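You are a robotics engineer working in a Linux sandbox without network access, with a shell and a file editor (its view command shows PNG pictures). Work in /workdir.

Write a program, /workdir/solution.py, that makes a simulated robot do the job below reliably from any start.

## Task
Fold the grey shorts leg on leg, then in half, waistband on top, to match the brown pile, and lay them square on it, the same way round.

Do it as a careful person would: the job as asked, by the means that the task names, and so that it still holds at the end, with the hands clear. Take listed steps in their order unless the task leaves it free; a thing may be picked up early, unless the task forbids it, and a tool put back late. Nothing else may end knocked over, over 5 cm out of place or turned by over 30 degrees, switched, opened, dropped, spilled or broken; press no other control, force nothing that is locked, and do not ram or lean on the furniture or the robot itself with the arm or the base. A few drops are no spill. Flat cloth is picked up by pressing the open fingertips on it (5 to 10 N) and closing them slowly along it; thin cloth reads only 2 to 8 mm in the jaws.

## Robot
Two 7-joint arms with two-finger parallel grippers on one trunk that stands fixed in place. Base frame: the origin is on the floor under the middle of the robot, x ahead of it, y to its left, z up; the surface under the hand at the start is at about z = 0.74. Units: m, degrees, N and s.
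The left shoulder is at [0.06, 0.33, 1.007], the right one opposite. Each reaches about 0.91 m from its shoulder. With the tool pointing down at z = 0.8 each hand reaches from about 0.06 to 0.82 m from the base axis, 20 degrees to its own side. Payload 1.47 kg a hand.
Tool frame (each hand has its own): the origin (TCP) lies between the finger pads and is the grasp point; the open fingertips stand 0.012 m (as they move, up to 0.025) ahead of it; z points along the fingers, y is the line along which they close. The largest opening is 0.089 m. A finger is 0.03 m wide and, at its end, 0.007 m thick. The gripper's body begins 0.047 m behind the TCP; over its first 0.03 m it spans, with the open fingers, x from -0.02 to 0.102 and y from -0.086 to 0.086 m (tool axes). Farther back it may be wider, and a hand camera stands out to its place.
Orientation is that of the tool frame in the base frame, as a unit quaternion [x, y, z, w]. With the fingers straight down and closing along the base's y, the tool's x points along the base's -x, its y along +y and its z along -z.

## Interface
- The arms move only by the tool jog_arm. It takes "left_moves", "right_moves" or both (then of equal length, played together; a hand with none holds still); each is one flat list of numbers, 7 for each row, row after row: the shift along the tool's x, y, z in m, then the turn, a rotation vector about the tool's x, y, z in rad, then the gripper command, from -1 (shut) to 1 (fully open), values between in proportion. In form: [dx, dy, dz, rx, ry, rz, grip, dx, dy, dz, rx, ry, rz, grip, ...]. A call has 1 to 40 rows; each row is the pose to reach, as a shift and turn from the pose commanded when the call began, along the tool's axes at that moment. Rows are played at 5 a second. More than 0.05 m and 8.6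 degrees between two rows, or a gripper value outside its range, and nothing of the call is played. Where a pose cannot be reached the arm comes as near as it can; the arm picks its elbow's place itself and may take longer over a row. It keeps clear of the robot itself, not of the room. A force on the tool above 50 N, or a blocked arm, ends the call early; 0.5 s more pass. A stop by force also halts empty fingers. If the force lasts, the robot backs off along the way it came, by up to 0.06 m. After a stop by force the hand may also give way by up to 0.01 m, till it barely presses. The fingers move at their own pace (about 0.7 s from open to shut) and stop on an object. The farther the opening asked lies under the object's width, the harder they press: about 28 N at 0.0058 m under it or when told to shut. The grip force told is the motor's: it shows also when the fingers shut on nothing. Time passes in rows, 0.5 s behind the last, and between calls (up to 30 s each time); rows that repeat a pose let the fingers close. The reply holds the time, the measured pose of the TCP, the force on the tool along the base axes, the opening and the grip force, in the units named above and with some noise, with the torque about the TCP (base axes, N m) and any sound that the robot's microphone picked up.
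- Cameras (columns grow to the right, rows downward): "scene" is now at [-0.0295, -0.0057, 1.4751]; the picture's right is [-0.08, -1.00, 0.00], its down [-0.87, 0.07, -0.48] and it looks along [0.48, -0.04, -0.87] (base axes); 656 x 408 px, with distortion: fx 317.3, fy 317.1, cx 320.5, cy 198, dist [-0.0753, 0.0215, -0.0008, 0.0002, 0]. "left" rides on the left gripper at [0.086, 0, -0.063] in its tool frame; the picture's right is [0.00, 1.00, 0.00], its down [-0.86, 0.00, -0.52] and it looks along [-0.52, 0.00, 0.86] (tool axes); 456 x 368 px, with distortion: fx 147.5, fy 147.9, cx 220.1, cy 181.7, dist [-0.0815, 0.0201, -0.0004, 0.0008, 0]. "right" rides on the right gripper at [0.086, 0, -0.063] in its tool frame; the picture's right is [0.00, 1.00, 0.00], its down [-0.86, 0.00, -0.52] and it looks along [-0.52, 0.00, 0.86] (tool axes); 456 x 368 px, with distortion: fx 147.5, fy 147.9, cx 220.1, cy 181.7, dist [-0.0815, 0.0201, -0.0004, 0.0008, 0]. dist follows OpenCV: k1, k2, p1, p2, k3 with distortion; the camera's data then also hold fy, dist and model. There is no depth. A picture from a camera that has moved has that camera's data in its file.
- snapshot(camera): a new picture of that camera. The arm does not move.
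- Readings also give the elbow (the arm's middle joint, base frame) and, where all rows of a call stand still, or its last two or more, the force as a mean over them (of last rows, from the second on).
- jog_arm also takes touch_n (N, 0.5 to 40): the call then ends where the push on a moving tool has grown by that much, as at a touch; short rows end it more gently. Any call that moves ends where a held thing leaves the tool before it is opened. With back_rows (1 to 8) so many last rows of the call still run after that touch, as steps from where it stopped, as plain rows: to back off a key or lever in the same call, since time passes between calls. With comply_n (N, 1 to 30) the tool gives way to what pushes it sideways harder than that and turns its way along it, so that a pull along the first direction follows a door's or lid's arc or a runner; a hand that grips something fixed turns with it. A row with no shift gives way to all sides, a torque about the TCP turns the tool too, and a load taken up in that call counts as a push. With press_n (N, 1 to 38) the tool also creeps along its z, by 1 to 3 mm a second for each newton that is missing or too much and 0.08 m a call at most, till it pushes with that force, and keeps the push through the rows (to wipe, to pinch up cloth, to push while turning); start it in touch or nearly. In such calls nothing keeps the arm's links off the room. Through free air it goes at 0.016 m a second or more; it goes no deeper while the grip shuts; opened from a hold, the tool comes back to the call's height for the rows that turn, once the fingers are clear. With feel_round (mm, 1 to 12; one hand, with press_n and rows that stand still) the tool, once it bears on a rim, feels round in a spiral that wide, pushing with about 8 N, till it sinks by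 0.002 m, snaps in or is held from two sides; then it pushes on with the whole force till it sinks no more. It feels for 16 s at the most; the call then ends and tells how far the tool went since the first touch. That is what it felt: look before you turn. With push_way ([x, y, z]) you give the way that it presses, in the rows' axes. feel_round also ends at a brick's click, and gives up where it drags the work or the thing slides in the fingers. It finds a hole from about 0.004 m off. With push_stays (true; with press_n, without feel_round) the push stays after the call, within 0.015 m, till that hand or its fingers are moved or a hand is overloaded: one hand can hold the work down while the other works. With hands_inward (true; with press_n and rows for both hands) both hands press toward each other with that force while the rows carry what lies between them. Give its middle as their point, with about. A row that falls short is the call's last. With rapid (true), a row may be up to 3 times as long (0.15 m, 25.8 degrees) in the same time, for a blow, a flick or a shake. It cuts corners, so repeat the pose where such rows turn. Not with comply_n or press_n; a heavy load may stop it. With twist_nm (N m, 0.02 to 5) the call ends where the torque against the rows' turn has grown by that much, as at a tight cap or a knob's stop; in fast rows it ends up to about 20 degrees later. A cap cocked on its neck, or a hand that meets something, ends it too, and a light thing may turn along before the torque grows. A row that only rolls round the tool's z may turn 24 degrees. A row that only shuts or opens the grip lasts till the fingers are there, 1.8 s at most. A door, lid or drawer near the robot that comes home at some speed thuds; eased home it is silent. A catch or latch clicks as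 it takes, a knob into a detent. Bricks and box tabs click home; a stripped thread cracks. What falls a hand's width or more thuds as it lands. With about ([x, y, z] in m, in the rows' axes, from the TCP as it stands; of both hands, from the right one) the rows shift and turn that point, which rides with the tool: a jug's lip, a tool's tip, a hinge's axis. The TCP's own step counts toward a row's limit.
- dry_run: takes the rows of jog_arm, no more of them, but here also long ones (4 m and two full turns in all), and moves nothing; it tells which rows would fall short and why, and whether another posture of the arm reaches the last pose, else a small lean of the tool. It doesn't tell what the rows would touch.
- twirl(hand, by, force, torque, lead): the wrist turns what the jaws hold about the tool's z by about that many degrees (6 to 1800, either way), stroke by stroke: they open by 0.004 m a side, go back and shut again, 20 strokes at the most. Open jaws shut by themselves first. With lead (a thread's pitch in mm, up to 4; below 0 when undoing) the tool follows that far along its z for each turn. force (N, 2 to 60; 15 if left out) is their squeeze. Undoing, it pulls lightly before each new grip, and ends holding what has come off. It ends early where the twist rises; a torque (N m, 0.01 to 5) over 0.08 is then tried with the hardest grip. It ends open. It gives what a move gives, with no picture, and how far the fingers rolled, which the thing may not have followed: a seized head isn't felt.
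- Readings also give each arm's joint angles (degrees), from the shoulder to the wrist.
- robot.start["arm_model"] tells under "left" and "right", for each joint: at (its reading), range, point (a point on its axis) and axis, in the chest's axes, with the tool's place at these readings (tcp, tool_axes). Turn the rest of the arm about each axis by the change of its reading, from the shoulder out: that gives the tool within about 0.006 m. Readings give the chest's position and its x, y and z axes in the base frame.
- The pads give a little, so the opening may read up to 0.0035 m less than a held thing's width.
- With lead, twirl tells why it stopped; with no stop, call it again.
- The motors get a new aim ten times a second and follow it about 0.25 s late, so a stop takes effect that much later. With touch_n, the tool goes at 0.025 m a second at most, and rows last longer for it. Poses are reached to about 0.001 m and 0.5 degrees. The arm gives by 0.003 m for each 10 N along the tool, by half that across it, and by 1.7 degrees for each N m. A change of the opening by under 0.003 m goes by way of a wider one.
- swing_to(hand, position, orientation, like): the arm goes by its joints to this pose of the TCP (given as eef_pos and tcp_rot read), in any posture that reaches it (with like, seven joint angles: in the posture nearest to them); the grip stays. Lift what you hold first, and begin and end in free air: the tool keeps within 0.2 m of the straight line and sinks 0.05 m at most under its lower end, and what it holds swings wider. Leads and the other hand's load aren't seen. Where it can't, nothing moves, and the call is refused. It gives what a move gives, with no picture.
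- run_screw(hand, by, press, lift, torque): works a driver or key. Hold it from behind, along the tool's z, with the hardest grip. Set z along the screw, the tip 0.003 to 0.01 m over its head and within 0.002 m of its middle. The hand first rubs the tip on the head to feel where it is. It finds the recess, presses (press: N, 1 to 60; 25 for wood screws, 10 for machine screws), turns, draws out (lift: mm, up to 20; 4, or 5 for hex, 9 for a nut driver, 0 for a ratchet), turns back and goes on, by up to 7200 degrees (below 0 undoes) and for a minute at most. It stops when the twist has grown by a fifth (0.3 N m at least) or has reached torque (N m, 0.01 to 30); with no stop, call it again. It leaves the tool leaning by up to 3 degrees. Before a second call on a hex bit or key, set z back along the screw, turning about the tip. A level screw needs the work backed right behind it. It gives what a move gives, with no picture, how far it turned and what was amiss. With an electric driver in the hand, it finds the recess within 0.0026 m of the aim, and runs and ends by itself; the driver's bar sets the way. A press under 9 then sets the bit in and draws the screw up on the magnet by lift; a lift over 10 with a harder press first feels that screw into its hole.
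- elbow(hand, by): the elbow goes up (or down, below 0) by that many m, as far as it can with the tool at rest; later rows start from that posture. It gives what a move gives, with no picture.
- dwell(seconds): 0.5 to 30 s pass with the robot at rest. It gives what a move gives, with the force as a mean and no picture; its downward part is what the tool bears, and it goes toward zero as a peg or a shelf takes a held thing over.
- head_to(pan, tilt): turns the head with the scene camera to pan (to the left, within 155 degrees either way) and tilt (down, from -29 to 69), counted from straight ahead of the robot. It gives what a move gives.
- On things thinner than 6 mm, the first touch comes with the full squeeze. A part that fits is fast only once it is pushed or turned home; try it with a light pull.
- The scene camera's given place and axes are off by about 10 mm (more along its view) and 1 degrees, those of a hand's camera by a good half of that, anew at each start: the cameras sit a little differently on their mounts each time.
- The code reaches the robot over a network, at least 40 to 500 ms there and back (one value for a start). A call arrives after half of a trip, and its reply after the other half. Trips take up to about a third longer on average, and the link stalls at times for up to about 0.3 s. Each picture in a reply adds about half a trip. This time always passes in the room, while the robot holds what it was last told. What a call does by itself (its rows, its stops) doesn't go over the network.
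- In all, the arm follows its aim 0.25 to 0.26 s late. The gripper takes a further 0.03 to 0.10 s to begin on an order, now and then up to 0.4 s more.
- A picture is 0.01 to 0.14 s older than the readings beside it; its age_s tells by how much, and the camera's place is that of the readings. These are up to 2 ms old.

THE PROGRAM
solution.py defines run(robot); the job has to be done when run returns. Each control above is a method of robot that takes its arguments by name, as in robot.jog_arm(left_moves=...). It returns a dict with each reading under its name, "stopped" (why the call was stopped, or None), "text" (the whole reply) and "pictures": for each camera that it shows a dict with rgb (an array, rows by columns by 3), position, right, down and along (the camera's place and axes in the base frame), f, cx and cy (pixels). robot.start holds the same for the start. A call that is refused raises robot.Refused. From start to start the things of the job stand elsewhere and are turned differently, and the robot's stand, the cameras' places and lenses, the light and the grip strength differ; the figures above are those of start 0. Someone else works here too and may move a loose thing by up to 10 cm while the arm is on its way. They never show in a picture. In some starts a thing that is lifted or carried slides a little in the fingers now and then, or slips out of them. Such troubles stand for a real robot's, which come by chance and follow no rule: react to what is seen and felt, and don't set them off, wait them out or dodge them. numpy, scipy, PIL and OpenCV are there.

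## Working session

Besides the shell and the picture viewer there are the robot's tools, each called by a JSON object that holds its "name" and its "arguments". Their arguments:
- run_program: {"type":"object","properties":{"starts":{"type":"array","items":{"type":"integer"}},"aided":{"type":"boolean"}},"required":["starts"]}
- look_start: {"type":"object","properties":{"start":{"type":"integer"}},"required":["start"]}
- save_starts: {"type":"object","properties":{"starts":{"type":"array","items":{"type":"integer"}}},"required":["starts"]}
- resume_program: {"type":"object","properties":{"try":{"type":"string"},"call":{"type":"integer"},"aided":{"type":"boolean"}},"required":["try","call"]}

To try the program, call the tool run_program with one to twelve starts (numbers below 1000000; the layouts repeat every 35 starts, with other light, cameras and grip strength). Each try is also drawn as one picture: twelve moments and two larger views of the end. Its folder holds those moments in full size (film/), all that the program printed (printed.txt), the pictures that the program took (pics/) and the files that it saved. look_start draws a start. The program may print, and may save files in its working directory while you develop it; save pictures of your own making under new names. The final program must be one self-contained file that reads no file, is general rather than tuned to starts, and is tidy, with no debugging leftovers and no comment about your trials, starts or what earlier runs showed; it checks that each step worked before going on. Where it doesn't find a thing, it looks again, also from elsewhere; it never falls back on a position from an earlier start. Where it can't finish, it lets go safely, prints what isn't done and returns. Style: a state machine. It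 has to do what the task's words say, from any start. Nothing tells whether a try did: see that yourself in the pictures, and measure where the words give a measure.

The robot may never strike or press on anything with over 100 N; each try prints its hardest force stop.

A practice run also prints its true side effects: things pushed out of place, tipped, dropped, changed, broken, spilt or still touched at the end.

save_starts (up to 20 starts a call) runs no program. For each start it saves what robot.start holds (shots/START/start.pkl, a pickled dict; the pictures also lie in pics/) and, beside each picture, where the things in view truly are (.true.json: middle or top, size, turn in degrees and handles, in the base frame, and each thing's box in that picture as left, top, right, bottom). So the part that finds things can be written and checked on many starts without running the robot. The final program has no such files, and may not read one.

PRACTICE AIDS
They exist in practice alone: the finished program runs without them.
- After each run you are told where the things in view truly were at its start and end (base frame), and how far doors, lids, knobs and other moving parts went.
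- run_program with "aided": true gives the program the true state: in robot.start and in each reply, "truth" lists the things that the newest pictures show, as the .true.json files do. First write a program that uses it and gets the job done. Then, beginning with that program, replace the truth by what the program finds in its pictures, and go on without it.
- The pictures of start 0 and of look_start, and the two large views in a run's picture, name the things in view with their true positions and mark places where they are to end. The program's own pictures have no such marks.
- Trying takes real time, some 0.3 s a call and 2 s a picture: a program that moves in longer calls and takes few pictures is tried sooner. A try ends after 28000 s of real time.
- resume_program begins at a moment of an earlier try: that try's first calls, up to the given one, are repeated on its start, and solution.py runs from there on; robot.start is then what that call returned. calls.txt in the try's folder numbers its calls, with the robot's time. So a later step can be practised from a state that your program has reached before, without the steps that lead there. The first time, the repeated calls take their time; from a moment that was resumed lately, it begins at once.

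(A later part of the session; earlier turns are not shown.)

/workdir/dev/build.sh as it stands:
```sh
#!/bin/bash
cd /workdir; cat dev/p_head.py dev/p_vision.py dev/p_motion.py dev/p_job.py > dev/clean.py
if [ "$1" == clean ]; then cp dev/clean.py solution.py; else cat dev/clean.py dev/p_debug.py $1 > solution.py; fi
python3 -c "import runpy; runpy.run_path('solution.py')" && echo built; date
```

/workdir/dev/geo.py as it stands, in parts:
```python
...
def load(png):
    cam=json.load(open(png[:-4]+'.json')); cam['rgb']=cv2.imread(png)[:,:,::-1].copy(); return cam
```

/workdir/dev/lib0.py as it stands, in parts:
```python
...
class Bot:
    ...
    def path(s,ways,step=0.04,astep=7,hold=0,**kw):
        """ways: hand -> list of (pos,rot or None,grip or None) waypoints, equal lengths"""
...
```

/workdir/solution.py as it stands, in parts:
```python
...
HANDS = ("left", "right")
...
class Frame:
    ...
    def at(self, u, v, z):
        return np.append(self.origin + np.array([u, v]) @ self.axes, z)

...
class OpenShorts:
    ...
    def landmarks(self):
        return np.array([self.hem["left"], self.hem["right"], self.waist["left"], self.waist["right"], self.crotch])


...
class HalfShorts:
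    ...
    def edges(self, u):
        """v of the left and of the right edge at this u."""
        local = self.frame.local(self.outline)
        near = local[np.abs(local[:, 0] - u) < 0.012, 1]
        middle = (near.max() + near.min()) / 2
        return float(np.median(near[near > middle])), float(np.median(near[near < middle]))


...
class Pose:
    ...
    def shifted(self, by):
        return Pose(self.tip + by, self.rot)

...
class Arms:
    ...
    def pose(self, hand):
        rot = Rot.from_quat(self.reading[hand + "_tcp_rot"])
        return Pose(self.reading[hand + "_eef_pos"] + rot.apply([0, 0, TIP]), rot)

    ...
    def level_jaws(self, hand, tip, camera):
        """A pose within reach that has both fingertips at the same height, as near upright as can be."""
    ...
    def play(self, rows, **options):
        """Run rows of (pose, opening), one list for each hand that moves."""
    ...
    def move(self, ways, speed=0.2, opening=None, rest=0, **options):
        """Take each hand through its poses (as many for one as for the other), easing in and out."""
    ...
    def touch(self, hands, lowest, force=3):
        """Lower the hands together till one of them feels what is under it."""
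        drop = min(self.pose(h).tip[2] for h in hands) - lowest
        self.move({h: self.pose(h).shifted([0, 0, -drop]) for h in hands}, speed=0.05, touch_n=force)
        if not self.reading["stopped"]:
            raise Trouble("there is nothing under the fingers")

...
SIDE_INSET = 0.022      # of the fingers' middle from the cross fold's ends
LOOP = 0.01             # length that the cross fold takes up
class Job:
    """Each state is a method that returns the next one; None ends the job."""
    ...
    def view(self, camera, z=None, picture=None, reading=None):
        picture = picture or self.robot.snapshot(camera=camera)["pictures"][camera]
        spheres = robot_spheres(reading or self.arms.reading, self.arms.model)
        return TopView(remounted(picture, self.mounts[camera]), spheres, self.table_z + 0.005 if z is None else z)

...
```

View /workdir/runs/010_start25/film.png

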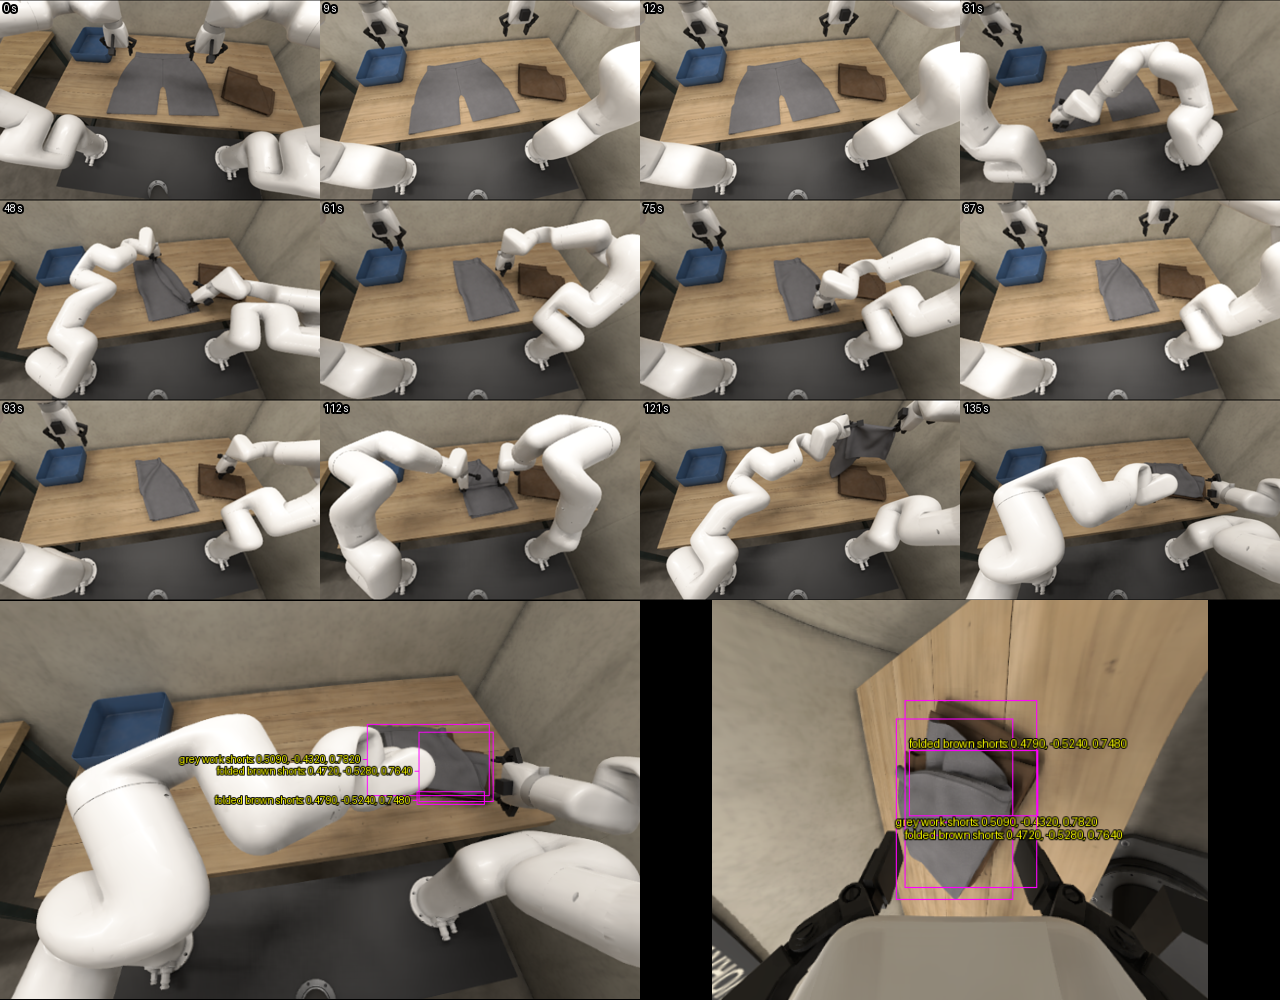

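```bash
cd /workdir; cut -c1-330 runs/010_start25/printed.txt; ls runs/010_start25/pics runs/010_start25/film; nproc; free -g
```

```text
prepare
   [1] head_to t=1.6 L [0.479 0.237 0.986] o=88.7/0 F=[ 0.  0. -0.] | R [ 0.438 -0.149  1.022] o=88.8/0 F=[ 0. -0. -0.] 
   [2] swing_to t=5.4 L [0.52  0.27  1.106] o=88.7/0 F=[ 1. -0.  0.] | R [ 0.438 -0.149  1.022] o=88.8/0 F=[-0.  1. -1.] 
   [3] swing_to t=9.2 L [0.52  0.27  1.105] o=88.7/0 F=[ 0.  0. -1.] | R [ 0.52  -0.27   1.105] o=88.8/0 F=[-0.  0. -0.] 
   [4] snapshot {'camera': 'scene'}
       truth [0.503, 0.02, 0.743] own [[0.244, 0.32, 0.746], [0.288, -0.313, 0.746], [0.758, -0.161, 0.747], [0.73, 0.231, 0.751]] neck [0.744, 0.037, 0.742] top 0.758 open 1.0
   [5] snapshot {'camera': 'left'}
   [6] snapshot {'camera': 'right'}
   [7] snapshot {'camera': 'scene'}
       truth [0.503, 0.02, 0.743] own [[0.244, 0.32, 0.746], [0.288, -0.313, 0.746], [0.758, -0.161, 0.747], [0.73, 0.231, 0.751]] neck [0.744, 0.037, 0.742] top 0.758 open 1.0
survey
   [8] jog_arm t=11.8 L [0.52  0.271 1.105] o=88.7/0 F=[0. 2. 0.] | R [ 0.52  -0.27   1.105] o=88.8/0 F=[-1.  0. -1.] 
   [9] snapshot {'camera': 'scene'}
       truth [0.503, 0.02, 0.743] own [[0.244, 0.32, 0.746], [0.288, -0.313, 0.746], [0.758, -0.161, 0.747], [0.73, 0.231, 0.751]] neck [0.744, 0.037, 0.742] top 0.758 open 1.0
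    open Frame(origin=array([0.273, 0.003]), yaw=3.789509642219059) [[0.251, 0.315], [0.294, -0.308], [0.737, 0.227], [0.759, -0.154], [0.453, 0.018]]
take_hem
   [10] jog_arm t=15.2 L [0.379 0.659 1.076] o=88.7/0 F=[ 0.  0. -0.] | R [0.334 0.004 0.966] o=88.8/0 F=[-0. -0.  0.] 
   [11] jog_arm t=18.2 R [0.273 0.304 0.871] o=50.2/0 F=[ 1. -0.  0.] 
   [12] jog_arm t=19.7 R [0.273 0.305 0.793] o=50.2/0 F=[ 0. -1.  0.] 
   [13] snapshot {'camera': 'right'}
   [14] jog_arm t=22.3 R [0.273 0.306 0.766] o=50.2/0 F=[-0. -0.  2.] touch
   [15] jog_arm t=25.9 R [0.275 0.286 0.767] o=3.2/6 F=[-0.  2.  6.] 
   [16] jog_arm t=28.0 R [0.275 0.265 0.789] o=2.4/5 F=[-1.  1. -0.] 
take_waist
   [17] jog_arm t=31.5 L [0.634 0.429 1.054] o=88.7/0 F=[0. 0. 0.] 
   [18] jog_arm t=34.7 L [0.719 0.215 0.871] o=50.3/0 F=[0. 0. 0.] 
   [19] jog_arm t=36.2 L [0.714 0.217 0.795] o=50.3/0 F=[ 1. -1.  0.] 
   [20] snapshot {'camera': 'left'}
   [21] jog_arm t=38.8 L [0.715 0.216 0.767] o=50.3/0 F=[ 0. -0.  2.] touch
   [22] jog_arm t=42.5 L [0.717 0.196 0.768] o=8.5/28 F=[-0.  2.  6.] 
fold_legs
   [23] jog_arm t=48.4 L [ 0.723 -0.107  0.787] o=7.4/26 F=[-1. -0.  0.] | R [ 0.316 -0.261  0.788] o=2.4/5 F=[1. 1. 0.] 
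   [24] jog_arm t=49.9 L [ 0.723 -0.106  0.786] o=35.0/0 F=[ 0.  0. -0.] | R [ 0.316 -0.26   0.788] o=34.9/0 F=[-1.  0.  1.] 
   [25] jog_arm t=51.7 L [ 0.722 -0.106  0.876] o=35.0/0 F=[-0.  0. -0.] | R [ 0.319 -0.298  0.878] o=34.9/0 F=[-0. -0.  0.] 
   [26] jog_arm t=56.0 L [0.52  0.267 1.103] o=35.0/0 F=[-0.  0. -0.] 
smooth
   [27] jog_arm t=58.4 R [ 0.52  -0.149  0.779] o=0.0/23 F=[-0. -0.  0.] 
   [28] jog_arm t=61.3 R [ 0.527 -0.256  0.823] o=0.0/22 F=[ 0. -0. -0.] 
   [29] jog_arm t=63.2 R [ 0.399 -0.182  0.779] o=0.0/22 F=[ 2.  0. -1.] 
   [30] jog_arm t=66.0 R [ 0.408 -0.292  0.824] o=0.0/23 F=[ 0. -0.  0.] 
   [31] jog_arm t=68.8 R [ 0.631 -0.102  0.777] o=0.0/22 F=[-1.  0.  1.] 
   [32] jog_arm t=71.7 R [ 0.639 -0.213  0.824] o=0.0/23 F=[-0.  0. -1.] 
   [33] jog_arm t=74.6 R [ 0.305 -0.198  0.778] o=0.0/23 F=[ 1. -1.  0.] 
   [34] jog_arm t=77.5 R [ 0.313 -0.308  0.823] o=0.0/23 F=[ 0.  1. -0.] 
   [35] jog_arm t=81.3 R [ 0.725 -0.049  0.781] o=0.0/23 F=[-0.  0.  0.] 
   [36] jog_arm t=84.2 R [ 0.736 -0.161  0.823] o=0.0/23 F=[-0. -0. -0.] 
survey
   [37] jog_arm t=87.0 L [0.518 0.271 1.106] o=88.7/0 F=[ 0. -0.  0.] | R [ 0.521 -0.269  1.105] o=88.8/0 F=[-0. -1. -1.] 
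   [38] snapshot {'camera': 'scene'}
       truth [0.514, -0.112, 0.746] own [[0.292, -0.276, 0.753], [0.29, -0.313, 0.742], [0.76, -0.158, 0.744], [0.746, -0.149, 0.765]] neck [0.745, 0.03, 0.757] top 0.77 open 0.52
    open Frame(origin=array([0.273, 0.003]), yaw=3.789509642219059) [[0.251, 0.315], [0.294, -0.308], [0.737, 0.227], [0.759, -0.154], [0.453, 0.018]]
    half Frame(origin=array([0.748, 0.027]), yaw=np.float64(1.383926733313148)) 0.47310354529412485
measure_pile
   [39] jog_arm t=90.5 R [ 0.49  -0.507  0.836] o=0.0/23 F=[-1.  0.  0.] 
   [40] jog_arm t=93.3 R [ 0.493 -0.508  0.794] o=0.0/22 F=[-0. -0.  6.] touch
   [41] jog_arm t=96.0 R [ 0.421 -0.508  1.066] o=89.1/0 F=[-0.  1. -1.] 
   [42] snapshot {'camera': 'right'}
    pile Frame(origin=array([ 0.475, -0.523]), yaw=np.float64(-18.616005047358595)) 0.275720455719644 0.3064623992434984 0.7689
take_middle
   [43] jog_arm t=100.6 L [ 0.483 -0.002  0.796] o=60.2/0 F=[ 0.  1. -0.] | R [ 0.491 -0.24   0.795] o=60.2/0 F=[-1.  0.  0.] 
   [44] snapshot {'camera': 'scene'}
       truth [0.514, -0.112, 0.746] own [[0.292, -0.276, 0.753], [0.29, -0.313, 0.742], [0.76, -0.158, 0.744], [0.746, -0.149, 0.765]] neck [0.745, 0.03, 0.757] top 0.77 open 0.52
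   [45] jog_arm t=103.2 L [ 0.483 -0.003  0.767] o=60.2/0 F=[0. 1. 1.] | R [ 0.49  -0.239  0.766] o=60.2/0 F=[-0. -0.  2.] touch
   [46] jog_arm t=112.1 L [ 0.485 -0.004  0.771] o=12.0/27 F=[1. 0. 7.] | R [ 0.491 -0.238  0.77 ] o=9.7/26 F=[-2.  0.  7.] 
lift
   [47] jog_arm t=115.8 L [ 0.481 -0.005  1.095] o=11.1/25 F=[ 0. -0. -0.] | R [ 0.49  -0.237  1.097] o=8.4/23 F=[-0.  0. -1.] 
   [48] snapshot {'camera': 'scene'}
       truth [0.481, -0.113, 0.965] own [[0.448, -0.252, 0.899], [0.474, -0.296, 0.876], [0.484, -0.16, 0.809], [0.52, -0.148, 0.833]] neck [0.507, 0.019, 0.831] top 1.093 open 0.08
carry
   [49] jog_arm t=120.8 L [ 0.612 -0.377  1.08 ] o=6.8/13 F=[-1. -2. -1.] | R [ 0.54  -0.615  1.095] o=8.4/22 F=[ 0.  1. -1.] 
   [50] snapshot {'camera': 'scene'}
       truth [0.617, -0.448, 0.938] own [[0.519, -0.632, 0.89], [0.537, -0.335, 0.741], [0.655, -0.401, 0.766], [0.627, -0.53, 0.839]] neck [0.721, -0.466, 0.87] top 1.09 open 0.13
lay
   [51] jog_arm t=126.6 L [ 0.391 -0.351  0.805] o=6.2/12 F=[ 1. -1.  2.] | R [ 0.314 -0.572  0.806] o=7.9/22 F=[ 0. -1. -1.] 
   [52] jog_arm t=128.6 L [ 0.391 -0.351  0.804] o=34.1/0 F=[ 1. -0.  2.] | R [ 0.314 -0.573  0.806] o=35.1/0 F=[-0.  1. -0.] 
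   [53] jog_arm t=130.1 L [ 0.358 -0.341  0.846] o=34.4/0 F=[-1. -0. -0.] | R [ 0.285 -0.564  0.843] o=35.1/0 F=[ 0.  0. -0.]  right hand out of reach, approached as far as the arm can: row 3 (row 3: joint 1 at its end (1 is at the shoulder); short by 0.006 m and 0.0 degrees)
   [54] jog_arm t=131.5 L [ 0.373 -0.257  0.89 ] o=34.4/0 F=[ 0. -0.  0.] | R [ 0.293 -0.564  0.86 ] o=35.1/0 F=[-1. -1.  0.]  right hand out of reach, approached as far as the arm can: row 3 (row 3: joint 1, 7 at its end (1 is at the shoulder); short by 0.013 m and 0.0 degrees)
inspect
   [55] jog_arm t=133.2 R [ 0.306 -0.559  0.883] o=88.9/0 F=[-0.  0.  0.]  right hand out of reach, approached as far as the arm can: row 3 (row 3: joint 1, 7 at its end (1 is at the shoulder); short by 0.022 m and 7.0 degrees)
   [56] snapshot {'camera': 'right'}
  0.363 x 0.322 m on a pile of 0.276 x 0.306 m, -13 mm along, 55 mm across, turned by 115 degrees
   [57] jog_arm t=134.9 L [ 0.377 -0.241  0.897] o=88.5/0 F=[-0. -1.  1.] | R [ 0.31  -0.554  0.886] o=88.9/0 F=[-1.  1.  0.]  right hand out of reach, approached as far as the arm can: row 1 (row 1: joint 1, 7 at its end (1 is at the shoulder); short by 0.007 m and 1.0 degrees)
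not done
real time 588.7037191390991
runs/010_start25/film:
00_0s.png
01_9s.png
02_12s.png
03_31s.png
04_48s.png
05_61s.png
06_75s.png
07_87s.png
08_93s.png
09_112s.png
10_121s.png
11_135s.png

runs/010_start25/pics:
000_left.json
000_left.png
000_right.json
000_right.png
000_scene.json
000_scene.png
005_scene.json
005_scene.png
006_left.json
006_left.png
007_right.json
007_right.png
008_scene.json
008_scene.png
010_scene.json
010_scene.png
015_right.json
015_right.png
024_left.json
024_left.png
050_scene.json
050_scene.png
055_right.json
055_right.png
058_scene.json
058_scene.png
063_scene.json
063_scene.png
065_scene.json
065_scene.png
072_right.json
072_right.png
2
               total        used        free      shared  buff/cache   available
Mem:               3           0           3           0           0           3
Swap:              0           0           0
```

```bash
cd /workdir; python3 - <<'E'
from PIL import Image
def crop(p,b,s): return Image.open(p).crop(b).resize(((b[2]-b[0])*s,(b[3]-b[1])*s),Image.LANCZOS)
ims=[]
for r in ('runs/010_start25','runs/010_start28'):
    import glob
    ps=sorted(glob.glob(r+'/pics/*scene.png'))[-4:]
    ims.append([crop(p,(200,0,560,270),1) for p in ps])
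W=Image.new('RGB',(360*4,540))
for j,row in enumerate(ims):
    for i,im in enumerate(row): W.paste(im,(360*i,270*j))
W.save('out/s.png')
crop('runs/010_start25/pics/050_scene.png',(240,90,440,270),4).save('out/a.png')
E
cut -c1-300 runs/010_start28/printed.txt | tail -32
```

```text
measure_pile
   [39] jog_arm t=97.4 R [ 0.47  -0.379  0.834] o=0.0/14 F=[ 1. -0. -1.] 
   [40] jog_arm t=100.6 R [ 0.47  -0.379  0.793] o=0.0/16 F=[-2.  0.  6.] touch
   [41] jog_arm t=103.4 R [ 0.399 -0.379  1.064] o=88.1/0 F=[-0. -0.  0.] 
   [42] snapshot {'camera': 'right'}
    pile Frame(origin=array([ 0.468, -0.39 ]), yaw=np.float64(4.956680000040399)) 0.2766322046447929 0.30555379814505956 0.7683000999998
take_middle
   [43] jog_arm t=108.2 L [0.483 0.083 0.794] o=59.6/0 F=[-1. -0. -0.] | R [ 0.494 -0.156  0.797] o=59.6/0 F=[ 0. -0.  0.] 
   [44] snapshot {'camera': 'scene'}
       truth [0.511, -0.029, 0.745] own [[0.285, -0.216, 0.758], [0.29, -0.213, 0.742], [0.757, -0.054, 0.743], [0.745, -0.067, 0.76]] neck [0.742, 0.109, 0.763] top 0.77 open 0.53
   [45] jog_arm t=111.4 L [0.482 0.083 0.767] o=59.6/0 F=[0. 0. 2.] | R [ 0.495 -0.157  0.767] o=59.6/0 F=[1. 1. 1.] touch
   [46] jog_arm t=120.5 L [0.482 0.082 0.77 ] o=8.9/11 F=[-0. -1.  7.] | R [ 0.495 -0.156  0.769] o=6.3/5 F=[-0.  1.  6.] 
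lift
   [47] jog_arm t=124.3 L [0.484 0.081 1.096] o=7.7/10 F=[-1. -0. -2.] | R [ 0.496 -0.156  1.099] o=5.0/3 F=[ 0.  0. -1.] 
   [48] snapshot {'camera': 'scene'}
       truth [0.492, 0.015, 0.941] own [[0.465, -0.192, 0.883], [0.458, 0.03, 0.741], [0.478, 0.123, 0.772], [0.549, -0.075, 0.847]] neck [0.551, 0.096, 0.844] top 1.098 open 0.12
carry
   [49] jog_arm t=129.2 L [ 0.547 -0.246  1.098] o=7.0/8 F=[-1. -1. -2.] | R [ 0.567 -0.492  1.097] o=5.0/2 F=[-0.  1. -1.] 
   [50] snapshot {'camera': 'scene'}
       truth [0.572, -0.31, 0.945] own [[0.536, -0.519, 0.885], [0.523, -0.236, 0.774], [0.565, -0.181, 0.781], [0.619, -0.402, 0.85]] neck [0.633, -0.239, 0.855] top 1.099 open 0.13
lay
   [51] jog_arm t=134.9 L [ 0.403 -0.264  0.892] o=6.6/8 F=[ 0. -1. -0.] | R [ 0.413 -0.504  0.883] o=5.0/2 F=[ 0.  1. -1.]  left hand out of reach, approached as far as the arm can: row 15 (row 15: the arm would meet the other arm; short by 0.014 m and 1.0 degrees)
   [52] jog_arm t=136.6 L [ 0.402 -0.264  0.892] o=34.8/0 F=[-0.  0. -0.] | R [ 0.413 -0.504  0.883] o=34.6/0 F=[0. 1. 0.] 
   [53] jog_arm t=138.6 L [ 0.354 -0.269  0.963] o=34.8/0 F=[ 1. -1. -1.] | R [ 0.365 -0.508  0.955] o=34.6/0 F=[ 1. -1. -1.] 
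   [54] jog_arm t=141.4 L [ 0.419 -0.     1.027] o=34.8/0 F=[-0.  0. -1.] | R [ 0.415 -0.508  1.074] o=34.6/0 F=[-0.  0.  0.] 
inspect
   [55] jog_arm t=145.3 R [ 0.398 -0.397  1.077] o=88.7/0 F=[ 0. -0. -1.] 
   [56] snapshot {'camera': 'right'}
  0.260 x 0.380 m on a pile of 0.277 x 0.306 m, 28 mm along, 29 mm across, turned by -3 degrees
   [57] jog_arm t=148.8 L [0.52  0.272 1.103] o=88.4/0 F=[-0.  0.  0.] | R [ 0.518 -0.268  1.103] o=88.7/0 F=[ 0.  1. -0.] 
not done
real time 618.5601148605347
```

View /workdir/out/s.png

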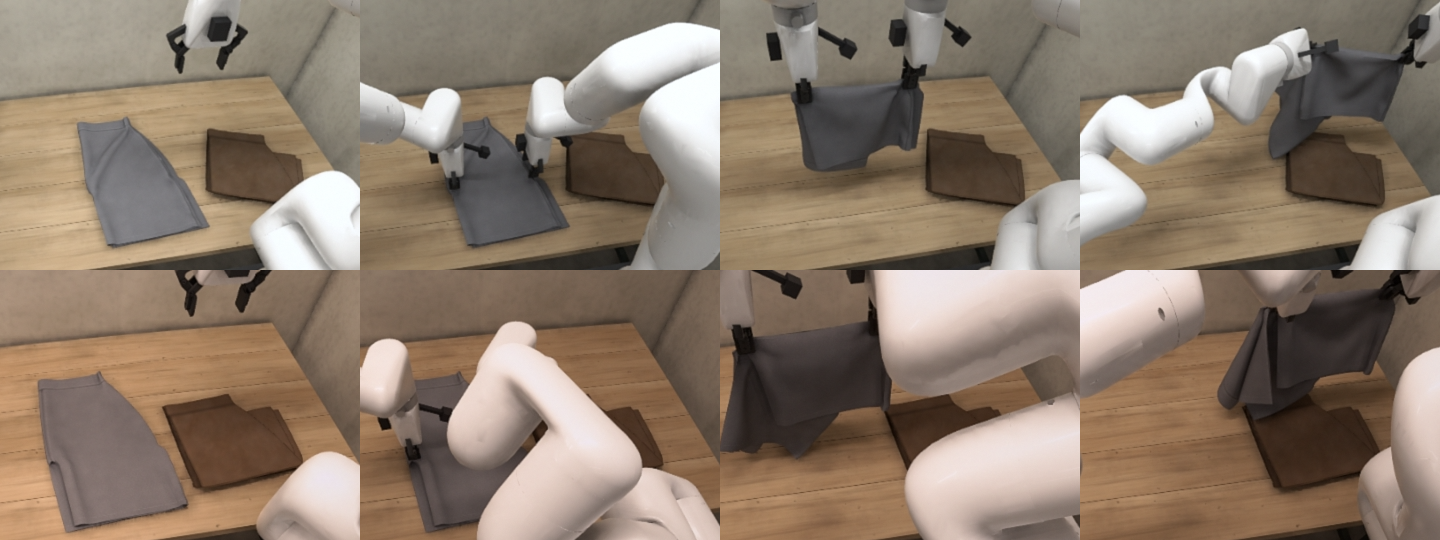

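View /workdir/out/a.png

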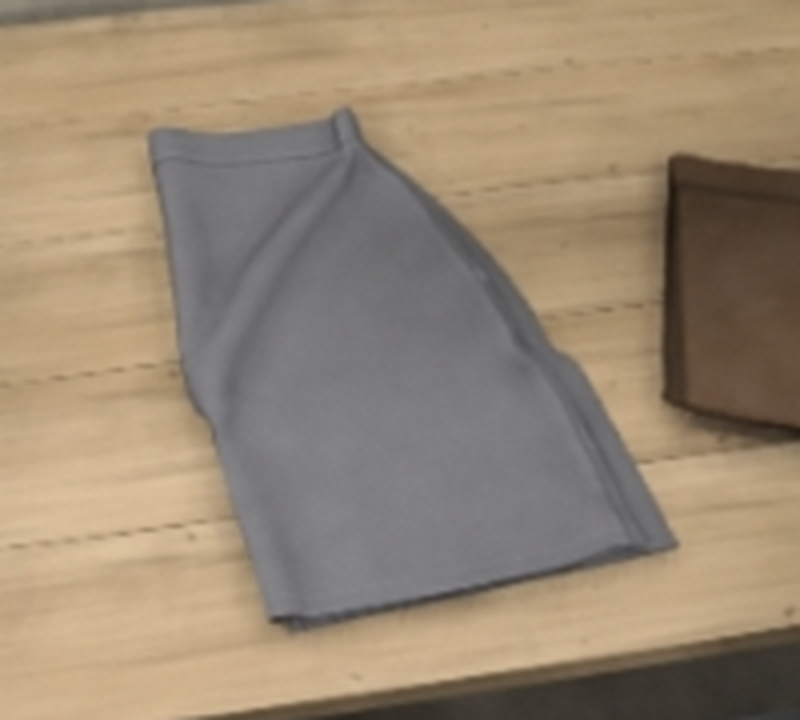

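```bash
cd /workdir; cat dev/t_vis.py | head -40; cat dev/kin.py; python3 - <<'E'
import pickle,numpy as np,sys
sys.path.insert(0,'dev')
for r in ('runs/010_start25','runs/010_start28'):
    d=pickle.load(open(r+'/log.pkl','rb'))
    st=dict(d['states'])['lift']['job']
    op=st['open'][2]['outline']; hf=st['half'][2]['outline']
    for x in (0.40,0.44,0.47,0.49,0.51,0.54):
        a=op[np.abs(op[:,0]-x)<0.003,1]; b=hf[np.abs(hf[:,0]-x)<0.003,1]
        print(r,x,'open right edge',a.min().round(3),'half',b.min().round(3),b.max().round(3))
E
```

```text
import pickle,json,glob,time
exec(open('/workdir/dev/p_head.py').read()+open('/workdir/dev/p_vision.py').read())
np.set_printoptions(precision=0,suppress=True,linewidth=200)
def draw(v):
    pts=np.dstack([GRID,np.full(GRID.shape[:2],v.z)]); c,r,_=project(v.picture,pts)
    im=cv2.remap(v.picture['rgb'],c.astype(np.float32),r.astype(np.float32),cv2.INTER_LINEAR)[:,:,::-1].copy()
    im[~v.seen]//=3
    t=v.table()
    for m,col in((v.grey&t,(0,255,0)),(v.brown&t,(0,0,255)),(t,(255,255,0))):
        cs,_=cv2.findContours(m.astype(np.uint8),cv2.RETR_LIST,cv2.CHAIN_APPROX_NONE); cv2.drawContours(im,cs,-1,col,1)
    return im[::-1,::-1].copy()
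if __name__=='__main__':
  ims=[]
  for i in range(35):
    s=pickle.load(open(f'shots/{i}/start.pkl','rb'))
    th=[x for f in glob.glob(f'shots/{i}/pics/*.true.json') for x in json.load(open(f))['things']]
    g=[x for x in th if 'grey' in x['name']][0]; p=[x for x in th if 'brown' in x['name'] and x['centre'][2]>0.76]
    sp=robot_spheres(s,s['arm_model']); line=f'{i:2d} '
    for k in('scene','right','left'):
        t0=time.time(); v=TopView(s['pictures'][k],sp,0.745); t=v.table()
        o=outline_of(v.grey&t); sh=find_open_shorts(o)
        if i in(5,10,30): ims.append(draw(v))
        if sh:
            T=np.array(g['own_corners'])[[0,1,3,2],:2]; E=(sh.landmarks[:4]-T)*1000
            vis=~grown(~v.seen,0.01)[cells(T)]
            line+=f'| {k} '+' '.join(f'{e[0]:3.0f},{e[1]:3.0f}' if w else '   -   ' for e,w in zip(E,vis))
        else: line+=f'| {k} '+' '*31
        if k=='scene':
            v=TopView(s['pictures'][k],sp,0.765); o=outline_of(v.brown&t); pk=find_packet(o)
            ps=f' pile {v.whole(o)} '+(f'{pk.length:.3f} {pk.width:.3f} '+(f'{(pk.frame.origin-p[0]["centre"][:2])*1000} {pk.frame.yaw-p[0]["yaw"]-90:.1f}' if p else f'yaw {pk.frame.yaw:.0f}') if pk else 'None')
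    print(line,ps)
  print(time.time()-t0)
  cv2.imwrite('out/o.png',cv2.resize(np.vstack([np.hstack(ims[r*3:r*3+3]) for r in range(3)]),None,fx=.75,fy=.75,interpolation=cv2.INTER_AREA))
import pickle, numpy as np
from scipy.spatial.transform import Rotation as Rot
from scipy.optimize import least_squares
S=pickle.load(open('/workdir/shots/0/start.pkl','rb'))
CH=np.array([0,0,1.007])
def fk(h,q):
    m=S['arm_model'][h]; R=np.eye(3); t=np.zeros(3); pts=[]
    for i in range(7):
        a=np.array(m['axis'][i]); a/=np.linalg.norm(a); p=np.array(m['point'][i])
        pts.append(R@p+t+CH)
        Ri=Rot.from_rotvec(a*np.radians(q[i]-m['at'][i])).as_matrix()
        t=R@(p-Ri@p)+t; R=R@Ri
    return R@np.array(m['tcp'])+t+CH, R@np.array(m['tool_axes']).T, np.array(pts)
def ik(h,p,r,q0):
    m=S['arm_model'][h]; lo,hi=np.array(m['range']).T; Rt=r.as_matrix()
    def f(q):
        P,R,_=fk(h,q)
        return np.r_[(P-p)*1000,Rot.from_matrix(R@Rt.T).as_rotvec()*200,(q-q0)*0.003]
    o=least_squares(f,np.clip(q0,lo+1,hi-1),bounds=(lo,hi))
    return o.x,np.linalg.norm(o.fun[:3]),np.degrees(np.linalg.norm(o.fun[3:6])/200)
if __name__=='__main__':
    np.set_printoptions(precision=4,suppress=True)
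    for h in('left','right'):
        P,R,pts=fk(h,np.zeros(7)); print(h,P,R,pts,sep='\n')
    print(fk('left',[54.5, 64.5, -2.7, 48.1, 2.7, 67.1, -123.6]))
    for q4 in (0,10,15,20,25,30,40,50):
        P,R,pts=fk('left',[0,0,0,q4,0,0,0]); print(q4,np.linalg.norm(pts[4]-pts[0]))
runs/010_start25 0.4 open right edge -0.292 half -0.29 0.002
runs/010_start25 0.44 open right edge -0.286 half -0.282 0.006
runs/010_start25 0.47 open right edge -0.272 half -0.27 0.018
runs/010_start25 0.49 open right edge -0.264 half -0.26 0.02
runs/010_start25 0.51 open right edge -0.26 half -0.258 0.022
runs/010_start25 0.54 open right edge -0.252 half -0.248 0.022
runs/010_start28 0.4 open right edge -0.194 half -0.208 0.094
runs/010_start28 0.44 open right edge -0.186 half -0.202 0.1
runs/010_start28 0.47 open right edge -0.174 half -0.188 0.104
runs/010_start28 0.49 open right edge -0.164 half -0.182 0.106
runs/010_start28 0.51 open right edge -0.162 half -0.178 0.108
runs/010_start28 0.54 open right edge -0.154 half -0.17 0.11
```

```bash
cd /workdir; ls -la dev; head -60 dev/e5.py; tail -25 runs/010_start28/calls.txt | cut -c1-200
```

```text
total 164
drwxr-xr-x 2 agent agent  4096 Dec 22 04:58 .
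drwxr-xr-x 8 agent agent  4096 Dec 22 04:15 ..
-rwxr-xr-x 1 agent agent   294 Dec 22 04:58 build.sh
-rw-r--r-- 1 agent agent 38326 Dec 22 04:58 clean.py
-rw-r--r-- 1 agent agent  1900 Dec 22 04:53 col.py
-rw-r--r-- 1 agent agent  1416 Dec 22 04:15 e1.py
-rw-r--r-- 1 agent agent  1741 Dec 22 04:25 e2.py
-rw-r--r-- 1 agent agent  3291 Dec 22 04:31 e3.py
-rw-r--r-- 1 agent agent  1061 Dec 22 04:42 e4.py
-rw-r--r-- 1 agent agent  1035 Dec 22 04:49 e5.py
-rw-r--r-- 1 agent agent  1321 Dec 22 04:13 geo.py
-rw-r--r-- 1 agent agent  1304 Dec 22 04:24 kin.py
-rw-r--r-- 1 agent agent  5704 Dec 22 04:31 lib0.py
-rw-r--r-- 1 agent agent   585 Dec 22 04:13 mont.py
-rw-r--r-- 1 agent agent   229 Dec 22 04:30 ov.py
-rw-r--r-- 1 agent agent  3091 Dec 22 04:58 p_debug.py
-rw-r--r-- 1 agent agent  1456 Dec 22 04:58 p_head.py
-rw-r--r-- 1 agent agent 12922 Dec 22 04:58 p_job.py
-rw-r--r-- 1 agent agent  8096 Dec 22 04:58 p_motion.py
-rw-r--r-- 1 agent agent 15852 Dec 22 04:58 p_vision.py
-rw-r--r-- 1 agent agent   593 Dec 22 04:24 piles.py
-rwxr-xr-x 1 agent agent   188 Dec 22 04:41 pr.sh
-rw-r--r-- 1 agent agent   531 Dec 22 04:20 sheet.py
-rw-r--r-- 1 agent agent  2045 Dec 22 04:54 t_vis.py
def run(robot):
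    b=Bot(robot); t0=time.time(); b.grip={'left':-1,'right':-1}
    a=np.radians(4); c=np.array([0.503,0.025]); u=np.array([np.cos(a),np.sin(a)]); v=np.array([-u[1],u[0]])
    P=lambda s,t,z=None: (c+u*s+v*t) if z is None else np.r_[c+u*s+v*t,z]
    b.go(left=(None,None,G(0.035)),right=(None,None,G(0.035)),hold=2)
    b.go(left=(b.pos('left')+[-0.02,0.02,0.1],None,None),right=(b.pos('right')+[0,-0.05,0.1],None,None),step=0.025)
    b.go(left=([0.5,0.3,1.05],ori(150),None),right=aim('right',P(0.0,-0.15,0.82),-176)[:2]+(-1,))
    b.snap('scene')
    for s,e in ((0.0,0.273),(-0.13,0.30),(0.12,0.235)):
        b.path({'right':[aim('right',P(s,-e+0.12,0.80),-176),aim('right',P(s,-e+0.11,0.757),-176)]},step=0.04)
        b.go(right=aim('right',P(s,-e+0.03,0.757),-176),step=0.015); b.show('mid'); b.snap('right')
        b.go(right=aim('right',P(s,-e-0.02,0.757),-176),step=0.015)
        b.go(right=aim('right',P(s,-e-0.02,0.83),-176))
        b.snap('right'); b.snap('scene'); b.truth()
    print(time.time()-t0)
33 80.4 s jog_arm
34 83.5 s jog_arm
35 87.5 s jog_arm
36 90.6 s jog_arm
37 93.9 s jog_arm
38 94.2 s snapshot
39 97.4 s jog_arm
40 100.6 s jog_arm
41 103.4 s jog_arm
42 103.8 s snapshot
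43 108.2 s jog_arm
44 108.6 s snapshot
45 111.4 s jog_arm
46 120.5 s jog_arm
47 124.3 s jog_arm
48 124.8 s snapshot
49 129.2 s jog_arm
50 129.5 s snapshot
51 134.9 s jog_arm
52 136.6 s jog_arm
53 138.6 s jog_arm
54 141.4 s jog_arm
55 145.3 s jog_arm
56 145.7 s snapshot
57 148.8 s jog_arm
```

```bash
cd /workdir; cat > dev/res.py <<'E'
"""res.py RUN STATE[#k] [exp.py]: solution.py that restores the job's state and goes on (or runs exp(job))."""
import sys,pickle,base64,zlib,subprocess
run,state=sys.argv[1:3]; k=0
if '#' in state: state,k=state.split('#'); k=int(k)
d=pickle.load(open(f'/workdir/{run}/log.pkl','rb'))
st=[s for n,s in d['states'] if n==state][k]
base=d.get('base',0)
last=[x for x in d['log'] if x[0]<=st['n'] and 'left_eef_pos' in x[2]]
last=last[-1][2] if last else d['start']
last={k:v for k,v in last.items() if k!='truth'}
blob=base64.b64encode(zlib.compress(pickle.dumps((st,last,d['model'])))).decode()
src=f'''
import base64,zlib
RESUME=("{state}",pickle.loads(zlib.decompress(base64.b64decode("{blob}"))))
'''+(open(sys.argv[3]).read() if len(sys.argv)>3 else '')
open('/workdir/dev/_extra.py','w').write(src)
subprocess.run(['/workdir/dev/build.sh','dev/_extra.py'])
print('resume',run,'call',st['n'])
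E
cat > dev/p_debug.py <<'E'

# ======== development wrapper ========
import pickle, time, traceback
np.set_printoptions(precision=3,suppress=True,linewidth=200)
RESUME=None; exp=None
def grey_truth(t):
    if not t: return None
    for x in (t['things'] if isinstance(t,dict) else t):
        if 'grey' in x['name']: return x
class Spy:
    def __init__(s,r): s._r=r; s.start=r.start; s.Refused=r.Refused; s.n=0; s.log=[]; s.t0=time.time()
    def __getattr__(s,k):
        f=getattr(s._r,k)
        def g(**a):
            try: o=f(**a)
            except s.Refused as e:
                s.n+=1; print(f"   [{s.n}] {k} REFUSED {e}"); raise
            s.n+=1
            if 'left_eef_pos' in o:
                s.log.append((s.n,k,{x:y for x,y in o.items() if x not in('pictures','text')}))
                st=o['stopped']; st='' if not st else ('touch' if 'as much as was asked' in st else 'STOP '+st)
                extra=[l for l in o['text'].split('\n') if not l.startswith(('t:','left_','right_','chest','head','left joints','right joints')) and 'as much as was asked' not in l and l.strip()]
                print(f"   [{s.n}] {k} t={o['t']} "+' | '.join(f"{h[0].upper()} {np.array(o[h+'_eef_pos'])} o={o[h+'_opening']*1000:.1f}/{o[h+'_finger_force']:.0f} F={np.round(o[h+'_contact_force'],0)}" for h in HANDS if h+'_moves' in a or k!='jog_arm'),st,*extra)
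            else:
                s.log.append((s.n,k,{**{x:y for x,y in a.items() if 'moves' not in x},'truth':o.get('truth')}))
                print(f"   [{s.n}] {k} {a if k!='dry_run' else o['text']}")
                x=grey_truth(o.get('truth'))
                if x and a.get('camera')=='scene': print('       truth',x['centre'],'own',x['own_corners'],'neck',x['neck'],'top',x['top_z'],'open',x['lies_open'])
            return o
        return g
def plain(v):
    if isinstance(v,Rot): return ('Rot',v.as_quat())
    if hasattr(v,'__dataclass_fields__'): return ('DC',type(v).__name__,{k:plain(x) for k,x in v.__dict__.items()})
    if isinstance(v,dict): return {k:plain(x) for k,x in v.items()}
    if isinstance(v,TopView) or callable(v): return None
    return v
def unplain(v):
    if isinstance(v,tuple) and len(v) and isinstance(v[0],str):
        if v[0]=='Rot': return Rot.from_quat(v[1])
        if v[0]=='DC':
            o=object.__new__(globals()[v[1]]); o.__dict__.update({k:unplain(x) for k,x in v[2].items()}); return o
    if isinstance(v,dict): return {k:unplain(x) for k,x in v.items()}
    return v
def dump(job,spy):
    return {'job':plain({k:v for k,v in job.__dict__.items() if k not in('robot','arms') and not callable(v)}),'holding':set(job.arms.holding),'opening':dict(job.arms.opening),'n':spy.n}
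def run(robot):
    spy=Spy(robot)
    if RESUME:
        st,last,model=RESUME[1]; spy.start={**last,'arm_model':model}; spy.n=st['n']; spy.log.append((spy.n,'resume',last))
    job=Job(spy); states=[]
    for name in [n for n in dir(Job) if n in STATES]:
        def wrapf(f,name=name):
            def g():
                states.append((name,dump(job,spy))); r=f()
                if name=='survey':
                    if job.open: print('    open',job.open.frame,job.open.landmarks.round(3).tolist())
                    if job.half: print('    half',job.half.frame,job.half.length)
                if name=='measure_pile' and job.pile: print('    pile',job.pile.frame,job.pile.length,job.pile.width,job.pile_z)
                return r
            g.__name__=name; return g
        setattr(job,name,wrapf(getattr(job,name)))
    if RESUME:
        job.__dict__.update({k:v for k,v in unplain(st['job']).items() if k not in STATES}); job.arms.holding=st['holding']; job.arms.opening=st['opening']
        job.prepare=getattr(job,RESUME[0])
    try:
        if exp: exp(job)
        else: job.run()
    finally:
        pickle.dump({'log':spy.log,'states':states,'model':spy.start['arm_model'],'start':{k:v for k,v in spy.start.items() if k!='pictures'}},open('log.pkl','wb'))
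        print('real time',time.time()-spy.t0)
STATES='prepare survey take_hem take_waist fold_legs smooth measure_pile take_middle lift carry lay inspect'.split()
E
cat > dev/x1.py <<'E'
def exp(job):
    arms, half, frame = job.arms, job.half, job.half.frame
    job.top_length = (half.length / 2 + job.pile.length) / 2
    u = -job.top_length - LOOP
    left, right = half.edges(u)
    places = {"left": left - SIDE_INSET, "right": right + SIDE_INSET}
    poses = {h: arms.level_jaws(h, frame.at(u, places[h], job.table_z + 0.03), frame.yaw - 90) for h in HANDS}
    arms.move({h: [poses[h].shifted([0, 0, 0.13]), poses[h]] for h in HANDS}, opening=0.085)
    arms.touch(HANDS, job.table_z - 0.02)
    job.view('right')
    o=0.085
    for k,o2 in enumerate((0.055,0.025,0.0)):
        arms.play({h:[(arms.pose(h),o)]*(4 if k==0 else 1)+[(arms.pose(h),x) for x in np.linspace(o,o2,6)] for h in HANDS},press_n=7); o=o2
        job.view('right')
    arms.holding=set(HANDS)
    arms.move({h:arms.pose(h).shifted([0,0,0.05]) for h in HANDS},speed=0.1)
    job.view('right'); job.view('left')
    arms.move({h:arms.pose(h).shifted([0,0,0.26]) for h in HANDS},speed=0.12)
    job.view('right'); job.view('scene')
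E
python3 dev/res.py runs/010_start28 take_middle dev/x1.py
```

```text
built
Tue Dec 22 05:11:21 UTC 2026
resume runs/010_start28 call 42
```

{"name": "resume_program", "arguments": {"try": "runs/010_start28", "call": 42, "aided": true}}

```text
start 28: the program ran to its end; ended at 131 s after 15 calls; force stops 0; side effects: work shorts is still touched; picture: runs/011_start28/film.png
truly, at the start (base frame, m): grey work shorts middle [0.503, 0.12, 0.743], its own corners (two of the hem, then the upper outer ends) [[0.243, 0.42, 0.746], [0.288, -0.213, 0.746], [0.758, -0.061, 0.747], [0.73, 0.331, 0.751]], the middle of its top edge [0.744, 0.137, 0.742], 100% lying open; folded brown shorts middle [0.467, -0.395, 0.764], turned -84.0 degrees; folded brown shorts middle [0.472, -0.388, 0.748], turned -86.0 degrees
truly, at the end (base frame, m): grey work shorts middle [0.491, -0.027, 0.96], its own corners (two of the hem, then the upper outer ends) [[0.483, -0.186, 0.87], [0.517, -0.182, 0.857], [0.495, -0.061, 0.814], [0.53, -0.077, 0.834]], the middle of its top edge [0.53, 0.1, 0.833], 9% lying open; folded brown shorts middle [0.467, -0.395, 0.764], turned -84.0 degrees; folded brown shorts middle [0.472, -0.388, 0.748], turned -86.0 degrees
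   [43] jog_arm t=108.1 L [0.482 0.082 0.794] o=84.0/0 F=[ 0. -0.  1.] | R [ 0.495 -0.156  0.797] o=84.4/0 F=[-0.  0. -0.] 
   [44] jog_arm t=110.8 L [0.481 0.083 0.759] o=84.9/0 F=[-0.  0.  2.] | R [ 0.494 -0.157  0.759] o=85.0/1 F=[ 0. -1.  1.] touch
   [45] snapshot {'camera': 'right'}
   [46] jog_arm t=115.4 L [0.484 0.081 0.766] o=54.6/2 F=[ 1. -0. 11.] | R [ 0.496 -0.156  0.766] o=54.5/2 F=[-1.  1.  9.] 
   [47] snapshot {'camera': 'right'}
   [48] jog_arm t=118.5 L [0.484 0.082 0.769] o=24.4/3 F=[ 2. -0.  9.] | R [ 0.496 -0.156  0.769] o=24.5/2 F=[1. 1. 6.] 
   [49] snapshot {'camera': 'right'}
   [50] jog_arm t=122.2 L [0.484 0.081 0.77 ] o=10.0/21 F=[ 0. -1.  7.] | R [ 0.496 -0.157  0.77 ] o=8.1/20 F=[ 1. -0.  7.] 
   [51] snapshot {'camera': 'right'}
   [52] jog_arm t=124.5 L [0.481 0.083 0.817] o=9.3/20 F=[ 0. -0.  0.] | R [ 0.493 -0.156  0.815] o=8.1/19 F=[-0.  0. -1.] 
   [53] snapshot {'camera': 'right'}
   [54] snapshot {'camera': 'left'}
   [55] jog_arm t=129.2 L [0.481 0.083 1.075] o=9.3/20 F=[-0. -0. -2.] | R [ 0.496 -0.156  1.076] o=8.1/19 F=[ 0.  1. -1.] 
   [56] snapshot {'camera': 'right'}
   [57] snapshot {'camera': 'scene'}
       truth [0.487, -0.027, 0.96] own [[0.475, -0.187, 0.871], [0.508, -0.183, 0.856], [0.481, -0.061, 0.814], [0.517, -0.077, 0.833]] neck [0.516, 0.1, 0.831] top 1.088 open 0.08
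real time 223.36592149734497
```

```bash
cd /workdir; ls runs/011_start28/pics/*.png | tail -8; python3 - <<'E'
from PIL import Image
import glob
ps=sorted(glob.glob('runs/011_start28/pics/*right.png'))[-6:]
W=Image.new('RGB',(480*3,400*2))
for i,p in enumerate(ps): W.paste(Image.open(p).crop((130,110,310,260)).resize((480,400),Image.LANCZOS),(480*(i%3),400*(i//3)))
W.save('out/s.png')
E
```

```text
runs/011_start28/pics/063_right.png
runs/011_start28/pics/065_right.png
runs/011_start28/pics/068_right.png
runs/011_start28/pics/070_right.png
runs/011_start28/pics/072_right.png
runs/011_start28/pics/074_left.png
runs/011_start28/pics/076_right.png
runs/011_start28/pics/077_scene.png
```

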